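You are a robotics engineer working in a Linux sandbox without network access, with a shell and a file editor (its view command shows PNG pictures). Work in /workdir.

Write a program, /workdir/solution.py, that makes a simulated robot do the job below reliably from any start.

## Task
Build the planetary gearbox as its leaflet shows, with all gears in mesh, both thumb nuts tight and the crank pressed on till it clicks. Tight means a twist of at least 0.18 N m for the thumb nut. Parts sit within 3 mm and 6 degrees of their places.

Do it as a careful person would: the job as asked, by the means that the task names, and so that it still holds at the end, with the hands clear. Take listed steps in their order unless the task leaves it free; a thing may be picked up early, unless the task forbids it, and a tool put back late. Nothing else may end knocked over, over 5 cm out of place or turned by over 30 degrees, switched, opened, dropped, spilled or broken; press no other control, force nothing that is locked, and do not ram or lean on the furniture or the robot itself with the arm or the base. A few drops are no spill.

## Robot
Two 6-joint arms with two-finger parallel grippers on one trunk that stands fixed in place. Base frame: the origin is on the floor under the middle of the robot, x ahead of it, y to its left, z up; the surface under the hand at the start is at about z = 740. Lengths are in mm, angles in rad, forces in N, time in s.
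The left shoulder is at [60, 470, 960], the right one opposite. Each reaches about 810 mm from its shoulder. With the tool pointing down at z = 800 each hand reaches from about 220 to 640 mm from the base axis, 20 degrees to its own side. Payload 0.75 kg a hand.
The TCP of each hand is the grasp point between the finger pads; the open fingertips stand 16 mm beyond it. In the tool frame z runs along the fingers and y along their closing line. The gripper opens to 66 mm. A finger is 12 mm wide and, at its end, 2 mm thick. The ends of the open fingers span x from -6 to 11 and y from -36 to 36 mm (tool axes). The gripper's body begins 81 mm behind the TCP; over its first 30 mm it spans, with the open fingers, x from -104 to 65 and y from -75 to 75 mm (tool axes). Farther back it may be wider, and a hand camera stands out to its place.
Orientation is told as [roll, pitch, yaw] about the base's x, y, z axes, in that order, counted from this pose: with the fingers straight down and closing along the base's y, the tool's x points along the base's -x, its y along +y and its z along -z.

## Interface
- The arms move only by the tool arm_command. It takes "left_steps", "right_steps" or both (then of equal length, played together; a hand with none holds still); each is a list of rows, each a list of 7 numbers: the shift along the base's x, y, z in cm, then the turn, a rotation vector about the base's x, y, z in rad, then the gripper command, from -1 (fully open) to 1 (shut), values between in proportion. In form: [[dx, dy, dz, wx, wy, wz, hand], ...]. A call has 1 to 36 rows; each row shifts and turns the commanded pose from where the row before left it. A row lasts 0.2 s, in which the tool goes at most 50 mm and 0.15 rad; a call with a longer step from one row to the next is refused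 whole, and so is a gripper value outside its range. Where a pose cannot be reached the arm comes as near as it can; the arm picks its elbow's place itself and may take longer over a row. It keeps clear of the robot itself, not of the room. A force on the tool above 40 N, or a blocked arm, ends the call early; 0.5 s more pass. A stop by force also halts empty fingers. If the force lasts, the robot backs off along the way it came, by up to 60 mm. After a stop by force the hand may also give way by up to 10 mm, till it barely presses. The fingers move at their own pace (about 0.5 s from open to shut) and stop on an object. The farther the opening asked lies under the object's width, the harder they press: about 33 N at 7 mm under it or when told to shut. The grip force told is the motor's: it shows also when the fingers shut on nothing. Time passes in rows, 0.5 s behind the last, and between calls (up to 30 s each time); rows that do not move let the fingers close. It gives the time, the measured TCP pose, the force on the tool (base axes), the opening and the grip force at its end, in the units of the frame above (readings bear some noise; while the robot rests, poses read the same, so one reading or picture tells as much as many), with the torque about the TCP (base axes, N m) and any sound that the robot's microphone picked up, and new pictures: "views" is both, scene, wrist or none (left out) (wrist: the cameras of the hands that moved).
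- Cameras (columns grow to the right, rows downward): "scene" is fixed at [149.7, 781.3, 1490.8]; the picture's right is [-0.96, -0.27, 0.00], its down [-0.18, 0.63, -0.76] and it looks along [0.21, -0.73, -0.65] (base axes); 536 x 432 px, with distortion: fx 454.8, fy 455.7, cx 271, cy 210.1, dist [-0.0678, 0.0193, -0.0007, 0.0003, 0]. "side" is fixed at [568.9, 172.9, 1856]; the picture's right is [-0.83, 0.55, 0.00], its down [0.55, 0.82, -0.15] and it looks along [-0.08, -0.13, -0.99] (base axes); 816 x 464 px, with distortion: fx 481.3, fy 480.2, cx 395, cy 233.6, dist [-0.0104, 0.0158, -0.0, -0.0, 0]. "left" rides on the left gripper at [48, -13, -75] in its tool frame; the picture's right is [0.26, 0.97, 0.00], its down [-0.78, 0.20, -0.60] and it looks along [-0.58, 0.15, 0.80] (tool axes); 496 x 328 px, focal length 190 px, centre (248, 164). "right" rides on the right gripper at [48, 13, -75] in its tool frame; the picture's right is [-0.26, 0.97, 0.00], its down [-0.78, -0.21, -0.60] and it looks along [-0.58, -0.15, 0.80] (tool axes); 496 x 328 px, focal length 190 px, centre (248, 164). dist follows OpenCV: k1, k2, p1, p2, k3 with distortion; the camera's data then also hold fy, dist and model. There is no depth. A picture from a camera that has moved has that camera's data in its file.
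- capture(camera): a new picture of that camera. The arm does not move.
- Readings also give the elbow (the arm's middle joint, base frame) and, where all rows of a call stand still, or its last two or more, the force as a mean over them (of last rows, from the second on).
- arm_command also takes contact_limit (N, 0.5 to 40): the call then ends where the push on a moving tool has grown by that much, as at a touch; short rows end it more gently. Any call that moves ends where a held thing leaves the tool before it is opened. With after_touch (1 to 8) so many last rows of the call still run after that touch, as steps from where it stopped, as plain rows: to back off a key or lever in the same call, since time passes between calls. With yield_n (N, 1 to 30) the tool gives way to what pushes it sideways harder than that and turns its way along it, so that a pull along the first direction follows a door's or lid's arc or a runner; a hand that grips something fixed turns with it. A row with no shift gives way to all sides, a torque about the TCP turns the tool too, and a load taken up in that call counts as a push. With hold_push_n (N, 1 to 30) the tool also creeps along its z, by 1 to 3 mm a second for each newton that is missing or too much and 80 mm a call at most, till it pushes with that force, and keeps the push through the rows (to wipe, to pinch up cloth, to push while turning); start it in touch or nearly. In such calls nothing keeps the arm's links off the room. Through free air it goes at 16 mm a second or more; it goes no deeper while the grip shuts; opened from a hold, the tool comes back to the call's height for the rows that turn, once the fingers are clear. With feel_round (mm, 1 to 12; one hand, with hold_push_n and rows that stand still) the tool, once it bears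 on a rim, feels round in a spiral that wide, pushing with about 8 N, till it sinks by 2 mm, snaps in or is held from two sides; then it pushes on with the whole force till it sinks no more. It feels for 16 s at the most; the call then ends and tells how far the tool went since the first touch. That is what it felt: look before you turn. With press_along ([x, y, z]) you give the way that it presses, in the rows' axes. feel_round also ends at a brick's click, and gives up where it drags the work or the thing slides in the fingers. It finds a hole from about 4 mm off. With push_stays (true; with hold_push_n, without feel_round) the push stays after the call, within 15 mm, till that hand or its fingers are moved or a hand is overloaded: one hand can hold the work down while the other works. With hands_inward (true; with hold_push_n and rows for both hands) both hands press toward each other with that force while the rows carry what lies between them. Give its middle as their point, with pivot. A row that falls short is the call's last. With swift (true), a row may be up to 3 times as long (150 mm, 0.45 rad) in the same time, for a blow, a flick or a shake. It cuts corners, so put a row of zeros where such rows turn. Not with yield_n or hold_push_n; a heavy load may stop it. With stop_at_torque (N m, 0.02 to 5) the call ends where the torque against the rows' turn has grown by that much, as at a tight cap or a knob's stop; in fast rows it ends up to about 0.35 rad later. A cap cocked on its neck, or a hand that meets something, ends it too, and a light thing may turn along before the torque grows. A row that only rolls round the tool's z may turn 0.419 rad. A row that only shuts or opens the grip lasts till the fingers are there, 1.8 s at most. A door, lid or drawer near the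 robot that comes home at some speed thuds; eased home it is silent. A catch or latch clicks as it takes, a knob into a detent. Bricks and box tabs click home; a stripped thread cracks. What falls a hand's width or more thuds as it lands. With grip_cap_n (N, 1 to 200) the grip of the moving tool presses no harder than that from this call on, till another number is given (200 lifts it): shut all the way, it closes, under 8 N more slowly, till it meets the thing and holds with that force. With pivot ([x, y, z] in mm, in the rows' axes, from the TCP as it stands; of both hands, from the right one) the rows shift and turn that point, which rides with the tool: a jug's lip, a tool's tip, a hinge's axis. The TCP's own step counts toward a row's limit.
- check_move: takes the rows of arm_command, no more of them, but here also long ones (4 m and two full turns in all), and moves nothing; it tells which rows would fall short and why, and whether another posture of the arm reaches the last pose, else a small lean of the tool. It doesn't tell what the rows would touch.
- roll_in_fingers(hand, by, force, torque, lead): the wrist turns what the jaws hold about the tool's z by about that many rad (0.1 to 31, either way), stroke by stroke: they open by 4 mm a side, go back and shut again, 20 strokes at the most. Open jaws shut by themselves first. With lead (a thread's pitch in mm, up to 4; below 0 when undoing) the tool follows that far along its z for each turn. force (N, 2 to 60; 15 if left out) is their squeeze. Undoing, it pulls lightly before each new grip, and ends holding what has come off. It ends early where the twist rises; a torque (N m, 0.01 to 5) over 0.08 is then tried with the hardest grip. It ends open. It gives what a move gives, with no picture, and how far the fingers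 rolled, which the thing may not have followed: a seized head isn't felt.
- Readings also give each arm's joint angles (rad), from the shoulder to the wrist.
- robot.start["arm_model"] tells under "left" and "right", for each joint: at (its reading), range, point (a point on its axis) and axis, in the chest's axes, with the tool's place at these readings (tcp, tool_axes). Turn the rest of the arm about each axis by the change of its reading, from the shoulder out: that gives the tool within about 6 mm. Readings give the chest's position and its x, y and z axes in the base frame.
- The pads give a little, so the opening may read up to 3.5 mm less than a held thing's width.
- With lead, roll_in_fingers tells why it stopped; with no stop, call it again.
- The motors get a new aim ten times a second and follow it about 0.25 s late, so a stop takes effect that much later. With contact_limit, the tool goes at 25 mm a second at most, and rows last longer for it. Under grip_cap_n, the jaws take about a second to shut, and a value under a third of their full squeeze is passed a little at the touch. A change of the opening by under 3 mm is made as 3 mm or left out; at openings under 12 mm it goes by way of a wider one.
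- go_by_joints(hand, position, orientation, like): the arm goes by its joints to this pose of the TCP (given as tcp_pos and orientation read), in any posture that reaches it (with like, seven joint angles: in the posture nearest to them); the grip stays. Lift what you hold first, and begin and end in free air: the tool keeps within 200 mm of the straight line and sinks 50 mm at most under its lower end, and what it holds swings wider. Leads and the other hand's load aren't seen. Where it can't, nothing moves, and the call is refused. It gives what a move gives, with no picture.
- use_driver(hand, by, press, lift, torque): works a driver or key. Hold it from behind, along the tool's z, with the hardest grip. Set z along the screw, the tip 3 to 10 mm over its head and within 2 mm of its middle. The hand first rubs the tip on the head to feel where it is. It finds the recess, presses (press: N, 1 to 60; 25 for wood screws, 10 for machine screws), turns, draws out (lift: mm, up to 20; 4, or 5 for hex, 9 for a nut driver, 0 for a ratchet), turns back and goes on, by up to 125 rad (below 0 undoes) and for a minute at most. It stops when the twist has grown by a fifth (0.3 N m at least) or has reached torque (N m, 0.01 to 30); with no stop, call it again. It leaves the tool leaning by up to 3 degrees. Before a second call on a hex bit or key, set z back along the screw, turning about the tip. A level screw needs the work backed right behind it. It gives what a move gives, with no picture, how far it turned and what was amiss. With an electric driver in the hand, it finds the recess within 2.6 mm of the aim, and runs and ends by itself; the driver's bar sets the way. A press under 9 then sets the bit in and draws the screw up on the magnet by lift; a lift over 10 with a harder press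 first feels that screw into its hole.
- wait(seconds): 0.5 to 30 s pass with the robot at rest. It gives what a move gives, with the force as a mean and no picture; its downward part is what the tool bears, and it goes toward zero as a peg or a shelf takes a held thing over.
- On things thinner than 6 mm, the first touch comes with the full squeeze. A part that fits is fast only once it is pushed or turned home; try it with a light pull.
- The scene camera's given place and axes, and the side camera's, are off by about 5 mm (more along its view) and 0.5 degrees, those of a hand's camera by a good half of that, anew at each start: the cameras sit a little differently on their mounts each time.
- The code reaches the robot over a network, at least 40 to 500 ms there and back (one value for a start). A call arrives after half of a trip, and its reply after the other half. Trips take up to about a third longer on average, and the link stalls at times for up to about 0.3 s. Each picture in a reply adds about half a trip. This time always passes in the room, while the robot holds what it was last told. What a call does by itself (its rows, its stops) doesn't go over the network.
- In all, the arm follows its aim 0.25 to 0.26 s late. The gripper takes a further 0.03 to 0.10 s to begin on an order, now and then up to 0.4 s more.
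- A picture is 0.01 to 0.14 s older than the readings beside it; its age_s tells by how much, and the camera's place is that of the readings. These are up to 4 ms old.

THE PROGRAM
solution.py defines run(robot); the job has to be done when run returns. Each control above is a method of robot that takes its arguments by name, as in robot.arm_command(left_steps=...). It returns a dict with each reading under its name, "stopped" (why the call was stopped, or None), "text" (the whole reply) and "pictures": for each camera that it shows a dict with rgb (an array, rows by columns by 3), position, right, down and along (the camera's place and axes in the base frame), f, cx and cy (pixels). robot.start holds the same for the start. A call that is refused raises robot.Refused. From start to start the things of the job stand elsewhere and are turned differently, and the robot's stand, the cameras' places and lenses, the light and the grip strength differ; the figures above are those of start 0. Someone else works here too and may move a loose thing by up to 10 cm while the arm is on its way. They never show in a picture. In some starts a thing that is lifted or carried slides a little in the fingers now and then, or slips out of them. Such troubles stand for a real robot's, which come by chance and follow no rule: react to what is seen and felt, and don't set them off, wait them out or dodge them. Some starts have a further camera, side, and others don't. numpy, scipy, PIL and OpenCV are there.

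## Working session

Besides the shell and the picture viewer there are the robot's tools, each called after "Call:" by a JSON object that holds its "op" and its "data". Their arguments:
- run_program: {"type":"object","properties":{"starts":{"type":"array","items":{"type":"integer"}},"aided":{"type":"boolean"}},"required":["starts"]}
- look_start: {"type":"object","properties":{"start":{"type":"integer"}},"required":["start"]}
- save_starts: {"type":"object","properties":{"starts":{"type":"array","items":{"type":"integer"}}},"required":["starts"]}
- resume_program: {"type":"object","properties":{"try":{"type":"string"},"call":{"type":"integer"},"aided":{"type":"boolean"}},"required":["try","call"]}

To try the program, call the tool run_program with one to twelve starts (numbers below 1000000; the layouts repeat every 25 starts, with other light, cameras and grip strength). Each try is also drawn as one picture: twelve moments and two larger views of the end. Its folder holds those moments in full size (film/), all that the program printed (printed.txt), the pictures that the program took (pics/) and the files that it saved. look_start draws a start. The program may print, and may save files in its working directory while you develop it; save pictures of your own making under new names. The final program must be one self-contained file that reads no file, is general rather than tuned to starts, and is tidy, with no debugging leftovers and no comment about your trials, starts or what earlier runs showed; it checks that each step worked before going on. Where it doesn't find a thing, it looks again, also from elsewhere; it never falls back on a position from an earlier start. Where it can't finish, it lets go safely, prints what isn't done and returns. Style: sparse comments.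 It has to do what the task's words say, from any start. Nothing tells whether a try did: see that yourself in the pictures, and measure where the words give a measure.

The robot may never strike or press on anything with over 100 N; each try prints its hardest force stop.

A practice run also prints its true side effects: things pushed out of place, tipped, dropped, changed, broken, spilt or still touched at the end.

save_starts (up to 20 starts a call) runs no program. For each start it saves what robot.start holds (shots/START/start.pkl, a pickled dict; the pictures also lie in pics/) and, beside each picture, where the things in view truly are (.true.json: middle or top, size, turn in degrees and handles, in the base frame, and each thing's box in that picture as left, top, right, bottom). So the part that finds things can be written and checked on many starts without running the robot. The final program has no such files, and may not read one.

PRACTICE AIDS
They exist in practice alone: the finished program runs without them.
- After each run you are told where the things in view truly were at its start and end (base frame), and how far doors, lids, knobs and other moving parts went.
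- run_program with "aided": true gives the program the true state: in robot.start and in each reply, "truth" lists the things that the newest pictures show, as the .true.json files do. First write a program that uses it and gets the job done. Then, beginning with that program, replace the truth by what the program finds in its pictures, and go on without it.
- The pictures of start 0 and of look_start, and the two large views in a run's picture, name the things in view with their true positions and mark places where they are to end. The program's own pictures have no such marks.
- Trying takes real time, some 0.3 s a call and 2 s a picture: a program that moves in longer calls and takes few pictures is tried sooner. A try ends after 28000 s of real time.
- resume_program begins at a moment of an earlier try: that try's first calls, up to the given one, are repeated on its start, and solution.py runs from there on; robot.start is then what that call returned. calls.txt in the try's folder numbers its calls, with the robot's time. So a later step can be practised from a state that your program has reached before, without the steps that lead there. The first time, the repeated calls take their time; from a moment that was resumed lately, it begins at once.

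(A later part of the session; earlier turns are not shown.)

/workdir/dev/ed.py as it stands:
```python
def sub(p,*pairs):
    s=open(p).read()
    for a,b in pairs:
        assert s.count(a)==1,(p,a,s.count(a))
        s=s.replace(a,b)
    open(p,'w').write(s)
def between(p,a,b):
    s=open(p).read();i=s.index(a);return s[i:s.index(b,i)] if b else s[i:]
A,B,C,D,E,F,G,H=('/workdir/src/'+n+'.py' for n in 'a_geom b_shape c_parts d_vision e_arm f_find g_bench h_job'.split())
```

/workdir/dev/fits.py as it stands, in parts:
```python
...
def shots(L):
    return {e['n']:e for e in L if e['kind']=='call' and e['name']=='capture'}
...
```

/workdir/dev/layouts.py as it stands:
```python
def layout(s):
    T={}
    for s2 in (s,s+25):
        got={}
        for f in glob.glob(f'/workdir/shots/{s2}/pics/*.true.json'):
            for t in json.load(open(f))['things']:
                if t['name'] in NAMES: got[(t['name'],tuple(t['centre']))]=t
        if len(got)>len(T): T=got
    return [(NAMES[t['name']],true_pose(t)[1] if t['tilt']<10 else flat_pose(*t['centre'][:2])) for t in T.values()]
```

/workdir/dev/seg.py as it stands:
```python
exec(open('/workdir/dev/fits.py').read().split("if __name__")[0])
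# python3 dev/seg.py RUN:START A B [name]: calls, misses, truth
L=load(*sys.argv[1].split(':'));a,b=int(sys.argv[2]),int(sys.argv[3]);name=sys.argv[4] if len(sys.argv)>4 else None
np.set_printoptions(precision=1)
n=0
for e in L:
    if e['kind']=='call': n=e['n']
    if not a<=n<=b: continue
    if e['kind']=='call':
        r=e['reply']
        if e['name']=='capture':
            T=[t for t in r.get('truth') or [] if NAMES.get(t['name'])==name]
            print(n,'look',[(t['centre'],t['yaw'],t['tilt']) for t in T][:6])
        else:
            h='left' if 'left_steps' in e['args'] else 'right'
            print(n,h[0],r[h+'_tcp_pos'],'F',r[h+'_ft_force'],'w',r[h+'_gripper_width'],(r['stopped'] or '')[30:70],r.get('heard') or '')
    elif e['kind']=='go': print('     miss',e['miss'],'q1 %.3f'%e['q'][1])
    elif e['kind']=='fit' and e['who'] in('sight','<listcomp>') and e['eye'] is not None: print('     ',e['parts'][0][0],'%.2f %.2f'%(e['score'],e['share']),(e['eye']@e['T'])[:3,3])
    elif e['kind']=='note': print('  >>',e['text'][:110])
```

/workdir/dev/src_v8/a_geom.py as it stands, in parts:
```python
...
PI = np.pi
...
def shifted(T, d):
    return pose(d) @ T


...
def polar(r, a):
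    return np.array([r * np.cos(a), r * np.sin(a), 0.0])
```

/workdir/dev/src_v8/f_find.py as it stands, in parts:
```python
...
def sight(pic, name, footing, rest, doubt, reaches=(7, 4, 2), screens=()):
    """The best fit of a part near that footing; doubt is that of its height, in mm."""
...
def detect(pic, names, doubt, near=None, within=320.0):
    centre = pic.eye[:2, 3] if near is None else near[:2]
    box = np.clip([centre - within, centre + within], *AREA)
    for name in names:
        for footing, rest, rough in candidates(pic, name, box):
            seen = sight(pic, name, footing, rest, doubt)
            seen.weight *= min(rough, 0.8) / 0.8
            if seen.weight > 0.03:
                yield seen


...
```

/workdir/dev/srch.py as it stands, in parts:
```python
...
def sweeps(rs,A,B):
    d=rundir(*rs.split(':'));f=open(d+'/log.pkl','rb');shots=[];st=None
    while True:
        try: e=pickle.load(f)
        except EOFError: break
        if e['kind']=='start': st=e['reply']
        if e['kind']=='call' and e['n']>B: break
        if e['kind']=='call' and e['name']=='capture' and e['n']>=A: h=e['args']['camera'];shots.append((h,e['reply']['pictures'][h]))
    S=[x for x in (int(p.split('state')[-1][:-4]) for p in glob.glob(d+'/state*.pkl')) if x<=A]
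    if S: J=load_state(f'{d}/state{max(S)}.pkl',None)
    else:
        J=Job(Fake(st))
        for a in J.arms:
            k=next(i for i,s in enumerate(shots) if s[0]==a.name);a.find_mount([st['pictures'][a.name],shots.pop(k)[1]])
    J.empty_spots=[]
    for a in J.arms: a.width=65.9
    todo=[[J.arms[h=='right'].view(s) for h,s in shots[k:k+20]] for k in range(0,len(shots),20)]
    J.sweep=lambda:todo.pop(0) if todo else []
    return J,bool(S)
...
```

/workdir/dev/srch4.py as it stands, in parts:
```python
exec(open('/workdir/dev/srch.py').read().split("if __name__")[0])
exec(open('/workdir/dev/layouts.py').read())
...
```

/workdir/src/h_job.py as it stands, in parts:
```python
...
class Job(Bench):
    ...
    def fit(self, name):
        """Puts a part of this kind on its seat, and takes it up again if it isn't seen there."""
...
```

```bash
cd /workdir && python3 dev/seg.py 047:15 379 393 | cut -c1-160 | grep -v miss; python3 dev/seg.py 047:31 60 73 | cut -c1-160 | grep -v miss | tail -12;  python3 dev/dry.py 3 9 2>&1 | cut -c1-250
```

```text
379 look []
      red 0.13 0.53 [218.5 277.3 739.7]
      red 0.10 0.73 [217.2 395.7 740.1]
      red 0.16 0.47 [223.7 232.2 740.2]
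      bridge 0.90 0.66 [290.5 152.  738.4]
      nut 0.38 0.99 [292.7 225.2 739. ]
      red 0.13 0.48 [227.8 240.7 738.9]
      bridge 0.79 0.70 [290.4 154.5 740.6]
      nut 0.82 0.99 [553.2 341.6 738.4]
      nut 0.36 0.99 [294.2 226.2 739.1]
      nut 0.82 0.99 [676.5 373.1 738.5]
      nut 0.82 0.99 [675.8 372.9 738.7]
      nut 0.83 0.99 [551.6 340.9 739.2]
      nut 0.83 0.99 [676.6 372.4 737.9]
      planet 0.63 1.00 [ 596.1 -180.2  742.5]
      planet 0.61 1.00 [ 595.8 -179.2  743.2]
      planet 0.63 1.00 [ 596.3 -180.6  742.2]
      ring 0.68 1.00 [554.2 162.6 741.6]
      nut 0.88 0.99 [551.1 345.1 738.1]
      nut 0.87 0.99 [676.2 377.8 737.6]
      ring 0.68 0.93 [554.4 163.2 741.1]
      nut 0.85 0.99 [552.4 346.2 737.5]
      nut 0.83 0.99 [676.3 377.3 738.6]
      ring 0.65 1.00 [556.3 163.2 739.1]
      nut 0.18 0.42 [405.5  53.3 740.2]
      crank 0.68 1.00 [352.2 169.4 740.7]
      crank 0.20 0.99 [371.  212.  741.5]
      red 0.57 0.82 [ 496.9 -194.9  737.1]
      red 0.14 0.69 [217.7 148.1 742.6]
      bridge 0.80 1.00 [289.1 154.8 740.9]
      nut 0.22 0.99 [290.6  94.  740.3]
      crank 0.74 1.00 [354.8 170.  736.6]
      crank 0.23 1.00 [359.9 205.3 737.8]
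      planet 0.60 1.00 [ 312.1 -347.3  739.2]
      planet 0.59 1.00 [ 312.1 -347.3  739.3]
      planet 0.59 1.00 [ 312.1 -347.3  739.1]
      planet 0.62 1.00 [ 318.8 -199.5  740.7]
      planet 0.75 1.00 [ 318.9 -199.2  740.5]
      planet 0.75 1.00 [ 318.8 -199.4  740.6]
      planet 0.21 1.00 [ 517.6 -393.7  739.6]
      planet 0.20 1.00 [ 515.6 -397.8  738.7]
      planet 0.18 1.00 [ 515.8 -393.7  739.8]
      red 0.13 0.53 [ 218.7 -235.8  741. ]
      red 0.18 0.35 [ 217.4 -174.2  738.7]
      nut 0.59 0.48 [ 514.3 -211.   741. ]
      planet 0.66 1.00 [ 318.7 -200.3  741.5]
      planet 0.73 1.00 [ 318.6 -199.4  740.3]
      planet 0.72 1.00 [ 318.6 -199.4  740.3]
      planet 0.60 1.00 [ 544.2 -350.5  741.8]
      planet 0.61 1.00 [ 544.2 -350.6  741.8]
      planet 0.63 1.00 [ 544.2 -350.6  741.9]
      planet 0.40 0.99 [ 311.3 -347.   738.4]
      planet 0.41 0.99 [ 311.3 -346.9  738.2]
      planet 0.41 0.99 [ 311.3 -347.   738.4]
      planet 0.69 1.00 [ 596.7 -182.9  741.4]
      planet 0.69 1.00 [ 596.6 -183.   741.4]
      planet 0.61 1.00 [ 596.  -183.5  741.9]
      planet 0.21 1.00 [ 620.7 -397.6  738.4]
      planet 0.21 1.00 [ 621.4 -401.5  740.1]
      planet 0.21 1.00 [ 620.9 -397.6  739. ]
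      red 0.15 0.48 [ 228.8 -182.9  740.9]
      red 0.60 0.92 [ 495.8 -192.2  739.3]
      nut 0.62 0.99 [ 582.  -248.9  743.1]
      planet 0.61 1.00 [ 546.2 -350.2  739.3]
      planet 0.61 1.00 [ 546.1 -350.2  739.3]
      planet 0.61 1.00 [ 545.9 -350.3  739.8]
      planet 0.18 1.00 [ 717.6 -392.9  739.7]
      planet 0.20 1.00 [ 714.6 -397.1  738.7]
      planet 0.19 1.00 [ 715.9 -393.2  740.1]
      planet 0.11 0.99 [ 414.6 -397.7  740. ]
      planet 0.13 0.99 [ 414.7 -394.6  740.3]
      planet 0.12 0.99 [ 415.3 -394.5  740.8]
      red 0.64 1.00 [ 495.  -192.9  740.1]
      planet 0.60 1.00 [ 546.4 -350.2  738.5]
      planet 0.60 1.00 [ 546.4 -350.1  738.4]
      planet 0.60 1.00 [ 546.5 -350.1  738.4]
      planet 0.18 1.00 [ 773.4 -401.8  740.5]
      planet 0.22 1.00 [ 771.1 -394.5  740.2]
      planet 0.21 1.00 [ 771.2 -397.9  739.3]
      planet 0.11 0.99 [ 514.6 -399.1  740.2]
      planet 0.11 0.99 [ 514.2 -399.   740.2]
      planet 0.11 0.99 [ 515.6 -399.1  740.1]
      red 0.62 1.00 [ 495.1 -193.2  739.9]
      planet 0.21 1.00 [ 824.7 -397.5  738.7]
      planet 0.23 1.00 [ 821.  -401.2  739.9]
      planet 0.23 1.00 [ 829.6 -392.7  738.5]
      planet 0.20 1.00 [ 610.8 -398.   739.3]
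      planet 0.20 1.00 [ 611.2 -398.   739.2]
      planet 0.20 1.00 [ 613.3 -398.   738.9]
      nut 0.40 0.88 [ 749.8 -149.5  739.2]
      planet 0.64 1.00 [ 596.6 -182.9  740.6]
      planet 0.64 1.00 [ 596.7 -183.   740.4]
      planet 0.62 1.00 [ 596.6 -183.   740.5]
      planet 0.18 0.45 [ 550.6 -350.3  738.7]
      planet 0.23 0.42 [ 549.7 -348.5  739. ]
      planet 0.20 0.44 [ 551.6 -351.1  738.9]
      planet 0.12 0.96 [ 710.4 -381.5  739.5]
      planet 0.12 0.98 [ 710.5 -382.4  739.1]
      planet 0.14 0.95 [ 709.7 -381.6  739.2]
      planet 0.20 0.46 [ 604.6 -399.4  741.2]
      planet 0.21 0.47 [ 605.3 -400.7  740.6]
      planet 0.19 0.46 [ 606.2 -400.6  740.8]
      ring 0.58 0.74 [558.  167.1 735.9]
      red 0.58 0.65 [ 495.4 -194.7  738.3]
      nut 0.41 0.99 [ 581.4 -229.5  740.4]
      planet 0.68 1.00 [ 596.4 -183.4  740.1]
      planet 0.68 1.00 [ 596.5 -183.4  740. ]
      planet 0.62 1.00 [ 596.6 -183.5  739.7]
      planet 0.63 0.50 [ 544.7 -350.1  741.2]
      planet 0.64 0.49 [ 544.9 -350.2  741. ]
      planet 0.53 0.55 [ 545.4 -351.2  739.8]
      red 0.61 1.00 [ 495.2 -195.1  738.1]
      nut 0.25 0.60 [398.4 -44.6 739.9]
      crank 0.73 0.79 [352.7 167.4 742.3]
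      crank 0.28 0.44 [343.4 225.  740.7]
      planet 0.70 0.51 [ 311.7 -347.4  740.7]
      planet 0.70 0.52 [ 311.7 -347.4  740.6]
      planet 0.70 0.52 [ 311.7 -347.4  740.6]
      planet 0.67 1.00 [ 318.8 -200.8  738.3]
      planet 0.67 1.00 [ 318.7 -200.8  738.4]
      planet 0.67 1.00 [ 318.7 -200.8  738.5]
      planet 0.65 1.00 [ 597.  -183.2  740.1]
      planet 0.64 1.00 [ 597.  -183.2  740.1]
      planet 0.63 1.00 [ 596.2 -182.8  740.7]
      crank 0.73 0.84 [352.6 169.7 739.8]
      crank 0.52 0.82 [357.3 203.6 742.3]
      planet 0.66 1.00 [ 318.7 -200.6  738.5]
      planet 0.66 1.00 [ 318.7 -200.6  738.5]
      planet 0.66 1.00 [ 318.5 -200.4  739.1]
      planet 0.63 1.00 [ 541.4 -347.8  743.3]
      planet 0.60 1.00 [ 542.5 -348.9  742.3]
      planet 0.62 1.00 [ 541.2 -347.7  743.4]
      planet 0.14 0.55 [ 314.3 -340.3  739.1]
      planet 0.14 0.54 [ 314.3 -340.4  739.1]
      planet 0.14 0.56 [ 312.7 -340.1  739.4]
      red 0.11 0.42 [ 219.9 -145.   739.9]
      sun 0.05 0.68 [523.9 348.3 739.9]
      sun 0.06 0.65 [523.5 348.5 740.5]
      sun 0.06 0.68 [523.9 348.  740.1]
      sun 0.05 0.52 [281.5 233.6 739.4]
      sun 0.06 0.53 [279.6 233.9 740.6]
      sun 0.06 0.53 [279.7 234.3 741.6]
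      sun 0.25 1.00 [619.1 434.7 738.7]
      sun 0.24 1.00 [619.7 435.4 738.4]
      sun 0.22 1.00 [619.3 435.7 739.2]
      sun 0.07 0.69 [543.5 357.6 739.7]
      sun 0.07 0.68 [543.5 357.6 739.6]
      sun 0.07 0.69 [543.2 357.7 739.7]
      sun 0.25 1.00 [565.7 434.2 738.5]
      sun 0.24 1.00 [566.6 433.7 738.2]
      sun 0.24 1.00 [565.6 426.4 737.7]
      sun 0.07 0.39 [518.6 225.8 740. ]
      sun 0.06 0.44 [519.  224.8 739.9]
      sun 0.07 0.39 [518.5 225.7 740.1]
      sun 0.06 0.61 [299.1 235.2 740.6]
      sun 0.06 0.63 [299.1 235.3 740.7]
      sun 0.06 0.61 [299.1 235.5 740.8]
      sun 0.22 1.00 [495.7 432.7 738.5]
      sun 0.21 1.00 [498.3 433.9 739. ]
      sun 0.22 1.00 [496.6 433.5 739.5]
      sun 0.07 0.64 [654.6 380.3 739.8]
      sun 0.07 0.64 [654.6 380.6 740.4]
      sun 0.07 0.64 [654.4 380.6 740.4]
      sun 0.15 0.47 [729.  269.6 740. ]
      sun 0.14 0.49 [726.2 271.5 740.3]
      sun 0.15 0.51 [728.6 270.6 740.5]
      sun 0.25 1.00 [779.5 436.2 739. ]
      sun 0.26 1.00 [779.1 436.3 738.8]
      sun 0.26 1.00 [777.5 436.9 739.9]
      sun 0.07 0.54 [521.1 228.7 741.1]
      sun 0.07 0.55 [520.9 228.8 741.2]
      sun 0.07 0.50 [520.7 228.3 740.8]
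      sun 0.11 0.68 [552.9 354.9 739.6]
      sun 0.12 0.67 [552.7 354.7 740.6]
      sun 0.11 0.68 [552.8 354.7 740.6]
      sun 0.26 1.00 [723.2 435.6 739.3]
      sun 0.24 1.00 [723.7 435.8 739.1]
      sun 0.24 1.00 [724.  435.9 739.8]
      sun 0.24 1.00 [753.6 435.1 738.3]
      sun 0.25 1.00 [752.3 435.4 739. ]
      sun 0.25 1.00 [752.8 435.6 738.8]
      sun 0.14 1.00 [738.8 147.1 745.9]
      sun 0.15 1.00 [741.5 142.1 743.4]
      sun 0.12 1.00 [742.4 143.4 742.3]
      sun 0.09 1.00 [706.9 278.7 741.2]
      sun 0.14 1.00 [712.3 279.3 736.1]
      sun 0.15 1.00 [713.5 278.5 735.4]
      sun 0.21 0.95 [731.4 219.7 739.5]
      sun 0.21 0.94 [733.4 218.  737.5]
      sun 0.20 0.95 [731.3 219.5 739.4]
      sun 0.23 0.72 [734.1 269.3 736.7]
      sun 0.25 0.69 [734.9 269.1 736.7]
      sun 0.25 0.71 [735.1 269.6 736.7]
      sun 0.05 0.62 [ 592.6 -149.5  739.4]
      sun 0.07 0.57 [ 597.1 -154.1  739.1]
      sun 0.06 0.61 [ 594.3 -150.2  739.8]
      sun 0.10 0.64 [660.1 358.8 739. ]
      sun 0.09 0.64 [659.7 358.1 740.4]
      sun 0.09 0.64 [659.8 358.2 739.8]
      sun 0.10 0.68 [553.1 329.1 737.7]
      sun 0.12 0.67 [550.9 326.9 740.7]
      sun 0.13 0.66 [550.6 326.3 741.5]
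      sun 0.07 0.56 [ 589.  -157.7  740.2]
      sun 0.07 0.60 [ 587.7 -156.4  741.2]
      sun 0.07 0.57 [ 587.9 -157.1  740.2]
      sun 0.10 0.64 [ 597.6 -156.8  740.6]
      sun 0.09 0.64 [ 597.7 -156.7  740.3]
      sun 0.09 0.67 [ 598.2 -157.4  740.2]
      sun 0.18 0.40 [550.4 109.8 739.8]
      sun 0.19 0.43 [550.1 109.9 739.7]
      sun 0.19 0.41 [549.7 110.1 740.3]
      sun 0.11 0.61 [665.1 360.2 739. ]
      sun 0.10 0.63 [663.4 359.5 740. ]
      sun 0.11 0.61 [664.5 360.1 739.1]
      sun 0.13 0.58 [545.5 331.1 738.4]
      sun 0.12 0.61 [545.  328.1 741.9]
      sun 0.13 0.59 [545.2 330.9 738.5]
      sun 0.30 1.00 [ 732.9 -131.7  738. ]
      sun 0.29 1.00 [ 733.2 -132.1  737.9]
      sun 0.27 1.00 [ 731.8 -129.9  739.2]
      sun 0.15 0.50 [435.6  17.4 739.9]
      sun 0.15 0.50 [436.   17.1 739.4]
      sun 0.16 0.53 [436.4  17.7 739.3]
      sun 0.20 0.46 [530.4 115.9 740.2]
      sun 0.20 0.46 [531.3 115.8 740.3]
      sun 0.20 0.45 [531.1 115.8 740.2]
      sun 0.05 0.49 [359.3 162.7 740. ]
      sun 0.05 0.54 [359.8 162.6 740. ]
      sun 0.04 0.55 [359.9 161.7 739.7]
      sun 0.24 0.46 [546.2 109.9 739.2]
      sun 0.24 0.45 [545.3 109.8 739.4]
      sun 0.24 0.46 [545.2 109.3 739. ]
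      sun 0.41 0.15 [577.9 115.9 739.6]
      sun 0.43 0.14 [577.4 116.5 739.6]
      sun 0.40 0.19 [572.1 115.2 739.3]
      sun 0.06 0.39 [526.7 327.2 740.2]
      sun 0.05 0.48 [526.2 328.9 740.4]
      sun 0.05 0.46 [526.4 329.1 740.4]
      sun 0.10 0.58 [ 472.3 -162.2  739.7]
      sun 0.11 0.59 [ 468.8 -163.5  740.2]
      sun 0.12 0.59 [ 469.3 -163.4  740. ]
      sun 0.18 0.45 [527.9 113.  740.5]
      sun 0.20 0.41 [528.3 113.1 740.4]
      sun 0.19 0.42 [528.2 113.  740.6]
      sun 0.07 0.63 [352.3 161.2 739.5]
      sun 0.06 0.63 [352.4 160.4 739.3]
      sun 0.06 0.66 [352.2 160.2 739.3]
      sun 0.10 0.42 [313.6  38.6 740.4]
      sun 0.11 0.41 [314.6  39.3 740.5]
      sun 0.12 0.41 [314.6  39.3 740.6]
      sun 0.14 0.41 [357.1  76.  740.4]
      sun 0.15 0.42 [357.8  76.1 740.1]
      sun 0.15 0.42 [358.5  75.9 739.1]
      sun 0.04 0.58 [486.2 146.1 740.5]
      sun 0.04 0.59 [486.3 146.2 740.4]
      sun 0.04 0.56 [486.3 146.3 740.5]
      sun 0.18 0.64 [320.3 -96.9 738.6]
      sun 0.18 0.62 [319.6 -99.7 740.8]
      sun 0.18 0.62 [320.  -98.1 739.4]
      sun 0.17 0.64 [ 502.6 -230.8  739.9]
      sun 0.17 0.66 [ 503.8 -230.5  739.1]
      sun 0.17 0.59 [ 502.6 -229.6  739.7]
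      sun 0.09 0.65 [ 306.8 -223.3  739.2]
      sun 0.13 0.59 [ 308.5 -220.3  738.2]
      sun 0.11 0.58 [ 308.1 -220.6  739.2]
      sun 0.16 0.46 [314.  -91.7 740.7]
      sun 0.15 0.46 [313.6 -90.8 739.4]
      sun 0.16 0.47 [314.1 -91.8 740.8]
      sun 0.13 0.58 [ 319.3 -222.8  741. ]
      sun 0.14 0.58 [ 319.9 -221.2  740. ]
      sun 0.15 0.57 [ 317.9 -219.   740.8]
      sun 0.45 1.00 [ 601.3 -229.9  738.1]
      sun 0.44 1.00 [ 607.7 -233.7  734.4]
      sun 0.47 1.00 [ 601.5 -228.8  737.7]
      sun 0.15 0.64 [ 521.3 -346.9  740.7]
      sun 0.14 0.67 [ 521.  -346.3  741.6]
      sun 0.15 0.64 [ 521.3 -346.9  740.8]
      sun 0.14 0.66 [ 572.  -212.3  743.5]
      sun 0.27 0.74 [ 578.9 -215.1  740.9]
      sun 0.15 0.66 [ 572.7 -211.3  742.9]
      sun 0.19 0.66 [ 471.1 -213.6  740.5]
      sun 0.20 0.64 [ 471.2 -213.6  740.9]
      sun 0.17 0.65 [ 471.5 -214.1  740.6]
      sun 0.16 0.76 [ 506.5 -231.4  737.6]
      sun 0.16 0.75 [ 506.6 -230.6  737.2]
      sun 0.15 0.73 [ 506.5 -231.7  740.9]
      sun 0.15 0.63 [592.   95.3 739.5]
      sun 0.15 0.63 [592.2  95.7 739.6]
      sun 0.14 0.70 [591.4  88.  741.4]
      sun 0.18 0.53 [553.6  89.6 745. ]
      sun 0.14 0.58 [556.9  96.4 738.1]
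      sun 0.16 0.54 [557.3  96.5 738.7]
      sun 0.18 0.64 [590.9  99.5 738.8]
      sun 0.16 0.66 [590.3  98.9 739.5]
      sun 0.17 0.64 [589.3  98.  740.8]
      sun 0.41 1.00 [ 594.8 -252.7  736.6]
      sun 0.40 1.00 [ 597.3 -255.7  731.4]
      sun 0.40 1.00 [ 596.7 -254.9  732.6]
      sun 0.10 0.62 [ 543.6 -323.4  738.8]
      sun 0.12 0.61 [ 543.4 -320.   741.2]
      sun 0.10 0.64 [ 543.  -322.2  738.1]
      sun 0.21 0.50 [ 598.2 -171.6  738.2]
      sun 0.22 0.49 [ 599.5 -172.6  736.9]
      sun 0.21 0.50 [ 596.3 -172.1  740.2]
      sun 0.11 0.76 [359.8 157.1 736.9]
      sun 0.10 0.77 [359.6 152.6 739.8]
      sun 0.12 0.79 [359.6 150.4 740.4]
      sun 0.22 0.54 [586.4  99.  740.9]
      sun 0.24 0.52 [585.6  98.2 740.9]
      sun 0.19 0.56 [589.2 100.3 739.1]
      sun 0.14 0.61 [ 578.9 -169.4  740.9]
      sun 0.13 0.65 [ 579.2 -169.2  739.1]
      sun 0.13 0.65 [ 575.6 -170.3  738.8]
      sun 0.20 0.70 [ 509.6 -160.   738.4]
      sun 0.18 0.69 [ 509.9 -158.4  742.3]
      sun 0.20 0.71 [ 509.6 -159.6  738.4]
      sun 0.45 1.00 [ 594.9 -251.9  737.7]
      sun 0.45 1.00 [ 595.9 -253.3  736.2]
      sun 0.44 1.00 [ 595.6 -252.7  737.1]
      sun 0.15 0.55 [ 529.6 -333.9  739. ]
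      sun 0.13 0.58 [ 528.1 -330.5  738.9]
      sun 0.15 0.56 [ 530.5 -329.6  740.3]
      sun 0.15 0.43 [537.8  91.  740.1]
      sun 0.12 0.41 [539.8  91.  740.5]
      sun 0.22 0.34 [542.3 101.4 739.5]
      sun 0.15 0.50 [438.4   1.  739.6]
      sun 0.15 0.50 [438.3   0.8 739.9]
      sun 0.17 0.48 [438.    1.3 739.8]
      sun 0.14 0.40 [586.6 101.2 739.4]
      sun 0.16 0.38 [584.  101.8 739.8]
      sun 0.15 0.39 [585.  101.4 739.4]
      sun 0.12 0.66 [ 568.5 -168.4  740.8]
      sun 0.12 0.65 [ 568.5 -168.5  740.8]
      sun 0.12 0.66 [ 568.7 -168.4  740.7]
      sun 0.32 0.35 [426.1  -4.5 740.3]
      sun 0.33 0.35 [426.3  -4.5 740. ]
      sun 0.33 0.35 [426.3  -4.5 740. ]
      sun 0.11 0.72 [357.1 153.6 740.4]
      sun 0.12 0.70 [356.9 153.7 740.5]
      sun 0.11 0.69 [356.4 153.7 740.4]
      sun 0.12 0.68 [ 321.9 -321.7  740.4]
      sun 0.10 0.67 [ 322.3 -321.9  739.9]
      sun 0.11 0.67 [ 321.8 -321.8  739.6]
      sun 0.14 0.60 [ 322.3 -179.2  742.7]
      sun 0.11 0.63 [ 322.8 -179.2  740.8]
      sun 0.13 0.61 [ 320.9 -180.6  736.1]
      sun 0.14 0.73 [ 511.1 -153.6  741.8]
      sun 0.14 0.73 [ 510.4 -153.5  742.2]
      sun 0.15 0.72 [ 510.9 -154.9  741.6]
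      sun 0.25 0.46 [334.8 -81.5 740.2]
      sun 0.18 0.50 [337.9 -81.2 740.4]
      sun 0.22 0.41 [334.7 -81.1 739.8]
      sun 0.11 0.62 [ 523.  -329.   738.2]
      sun 0.11 0.59 [ 523.4 -327.5  738.7]
      sun 0.10 0.65 [ 513.1 -323.   741. ]
      sun 0.12 0.60 [ 450.7 -197.6  739. ]
      sun 0.12 0.58 [ 452.5 -198.3  738.8]
      sun 0.14 0.59 [ 452.5 -198.4  738.7]
      sun 0.15 0.64 [530.6  91.7 740.4]
      sun 0.11 0.64 [524.8  90.8 740.4]
      sun 0.13 0.64 [527.7  91.  740.9]
      sun 0.19 0.50 [306.2 -77.  741.4]
      sun 0.18 0.50 [306.4 -76.5 738.7]
      sun 0.19 0.47 [306.4 -77.1 741.4]
      sun 0.18 0.40 [492.9 178.5 739.9]
      sun 0.13 0.48 [489.2 179.5 739.4]
      sun 0.18 0.40 [492.4 177.6 740. ]
      sun 0.18 0.58 [ 318.4 -183.1  740. ]
      sun 0.19 0.59 [ 318.2 -182.6  740.8]
      sun 0.16 0.60 [ 321.3 -183.8  739.1]
      sun 0.27 0.40 [393.4 -47.2 739.8]
      sun 0.25 0.42 [392.8 -46.7 740.2]
      sun 0.28 0.41 [394.1 -46.6 739.4]
      sun 0.22 0.34 [346.3 -75.3 740. ]
      sun 0.19 0.41 [346.3 -77.5 739.9]
      sun 0.19 0.34 [337.9 -79.6 740.7]
      sun 0.00 0.00 [ 595.9 -253.3  740. ]
      sun 0.00 0.00 [ 595.9 -253.3  740. ]
      sun 0.00 0.00 [ 595.9 -253.3  740. ]
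      sun 0.00 0.00 [ 601.5 -228.8  740. ]
      sun 0.00 0.00 [ 601.5 -228.8  740. ]
      sun 0.00 0.00 [ 601.5 -228.8  740. ]
      sun 0.00 0.00 [ 595.9 -253.3  740. ]
      sun 0.00 0.00 [ 595.9 -253.3  740. ]
      sun 0.00 0.00 [ 595.9 -253.3  740. ]
      sun 0.00 0.00 [ 601.5 -228.8  740. ]
      sun 0.00 0.00 [ 601.5 -228.8  740. ]
      sun 0.00 0.00 [ 601.5 -228.8  740. ]
      sun 0.40 1.00 [ 596.6 -254.9  732.8]
      sun 0.40 1.00 [ 593.5 -250.5  739.5]
      sun 0.39 1.00 [ 597.7 -254.1  734. ]
      sun 0.31 1.00 [ 596.  -230.3  740.9]
      sun 0.29 1.00 [ 601.4 -233.5  734.8]
      sun 0.30 1.00 [ 597.3 -231.8  738.9]
      sun 0.41 1.00 [ 596.2 -254.3  735.9]
      sun 0.42 1.00 [ 595.7 -253.7  736.5]
      sun 0.42 1.00 [ 596.4 -254.3  735.5]
      sun 0.36 1.00 [ 599.6 -235.9  731.6]
      sun 0.32 1.00 [ 598.5 -234.7  733.7]
      sun 0.31 1.00 [ 594.6 -231.3  740. ]
  >> [379] search 17 []
380 r [546.3, -355.5, 808.4] F [0.9, 0.4, 2.6] w 66.0  
381 look []
      planet 0.62 1.00 [ 546.1 -350.9  738.8]
      planet 0.62 1.00 [ 546.1 -350.9  738.7]
      planet 0.63 1.00 [ 546.  -350.9  738.8]
      planet 0.62 1.00 [ 546.  -350.9  738.8]
      planet 0.62 1.00 [ 546.1 -350.9  738.8]
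      planet 0.62 1.00 [ 546.1 -350.9  738.8]
382 r [544.3, -355.3, 777.4] F [-0.2, -0.1, 2.1] w 47.1  
383 r [543.4, -354.4, 777.0] F [-2.3, -0.2, 1.5] w 47.1  
384 r [544.9, -353.0, 777.0] F [0.0, -0.3, 1.7] w 47.1  
385 r [544.1, -352.0, 777.4] F [-0.7, 0.4, 2.8] w 47.1  
386 look []
      planet 0.00 1.00 [ 545.9 -351.8  740. ]
      planet 0.00 1.00 [ 545.6 -351.4  740. ]
      planet 0.00 1.00 [ 546.  -350.6  740. ]
      planet 0.00 1.00 [ 545.9 -352.6  740. ]
      planet 0.00 1.00 [ 545.9 -351.4  740. ]
      planet 0.00 1.00 [ 545.8 -350.8  740. ]
387 r [545.0, -352.4, 760.1] F [-1.6, -1.0, 0.6] w 47.1  
388 r [543.9, -351.7, 760.3] F [-3.6, -1.5, 2.3] w 47.1  
389 look []
      planet 0.00 1.00 [ 545.9 -351.1  740. ]
      planet 0.00 1.00 [ 545.4 -351.2  740. ]
      planet 0.00 1.00 [ 545.9 -351.   740. ]
      planet 0.01 1.00 [ 545.5 -350.2  740.1]
      planet 0.01 1.00 [ 545.1 -351.6  740.1]
      planet 0.00 1.00 [ 545.8 -350.6  740. ]
390 r [544.1, -351.6, 760.3] F [-3.6, -1.0, 1.6] w 0.0  
391 r [543.6, -351.5, 760.3] F [0.9, 0.7, -0.4] w 0.0  
392 r [545.0, -351.2, 759.9] F [4.7, 1.6, -0.7] w 47.5  
393 r [543.5, -351.5, 803.2] F [-0.3, 0.2, -3.2] w 47.5  
  >> [393] TROUBLE the planet wasn't gripped
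      planet 0.62 1.00 [ 356.5 -205.5  739.3]
      planet 0.63 1.00 [ 356.5 -205.5  739.3]
      planet 0.62 1.00 [ 356.5 -205.5  739.3]
      planet 0.62 1.00 [ 356.5 -205.5  739.3]
      planet 0.62 1.00 [ 356.5 -205.5  739.3]
70 r [295.1, -451.4, 939.3] F [1.1, -0.1, -2.6] w 47.1  
71 l [302.2, 79.4, 799.9] F [0.2, -1.0, 2.2] w 66.0  
72 look []
      bridge 0.04 0.79 [304.6  73.5 740.9]
      bridge 0.03 0.80 [303.4  70.7 741.1]
  >> [72] TROUBLE the bridge isn't where it was
73 l [253.7, 433.9, 928.3] F [1.7, -2.0, -0.1] w 66.0  
3 17 8s (brR) [baser-12 -130] (beR-44) beR grR riL plR plR plR reR!5+5(room0.32) riL plR plR (plR-22) plR suR brR nuL nuL (crR21) crR
9 17 14s (brR) [baser-12 -130] beR grR riL plR plR plR (reR-29) reR riL plR plR (plR-22) plR suR brR nuL (nuL-22) nuL (crL-12) (crL-29) crL
```

```bash
cd /workdir && cat > /tmp/e1.py <<'EOF'
exec(open('/workdir/dev/ed.py').read())
sub(F,("""            seen = sight(pic, name, footing, rest, doubt)
            seen.weight""","""            seen = sight(pic, name, footing, rest, doubt)
            if name == "sun" and 0.25 < seen.fit.score < 0.58:
                beside = [sight(pic, name, shifted(footing, polar(11, a)), rest, doubt) for a in np.arange(6) * PI / 3]
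                seen = max([seen] + beside, key=lambda s: s.fit.score)
            seen.weight"""))
sub('/workdir/dev/seg.py',("e['who'] in('sight','<listcomp>') and","e['who'] in('sight','<listcomp>') and os.environ.get('FITS') and"))
sub('/workdir/dev/srch.py',("    J.empty_spots=[]\n","    J.empty_spots=[]\n    if S and len(shots)%20: shots=shots[len(shots)%20:]\n"))
EOF
python3 /tmp/e1.py; export OMP_NUM_THREADS=1; python3 dev/srch.py 047:15 336 379 sun & python3 dev/srch.py 047:15 394 437 sun; wait; grep -h -A0 "pick sun" runs/047*/notes.txt | cut -c1-80
```

```text
17 29s [('sun', 0, array([ 587., -243.]), 2, np.float64(0.45))]
17 30s [('sun', 0, array([ 588., -244.]), 3, np.float64(0.79))]
[905] pick sun right lean 0 at [ 314.7 -161.2  739. ] w 16.5 cost 1.2
--
[691] pick sun right lean 0 at [ 301.4 -168.3  738.3] w 16.5 cost 1.3
--
[82] pick sun left lean 0 at [344.9  43.  737. ] w 16.6 cost 1.1
--
[583] pick sun left lean 0 at [287.5 150.7 736.6] w 16.2 cost 1.6
--
[598] pick sun right lean 0 at [ 293.  -140.5  738.7] w 16.4 cost 1.5
```

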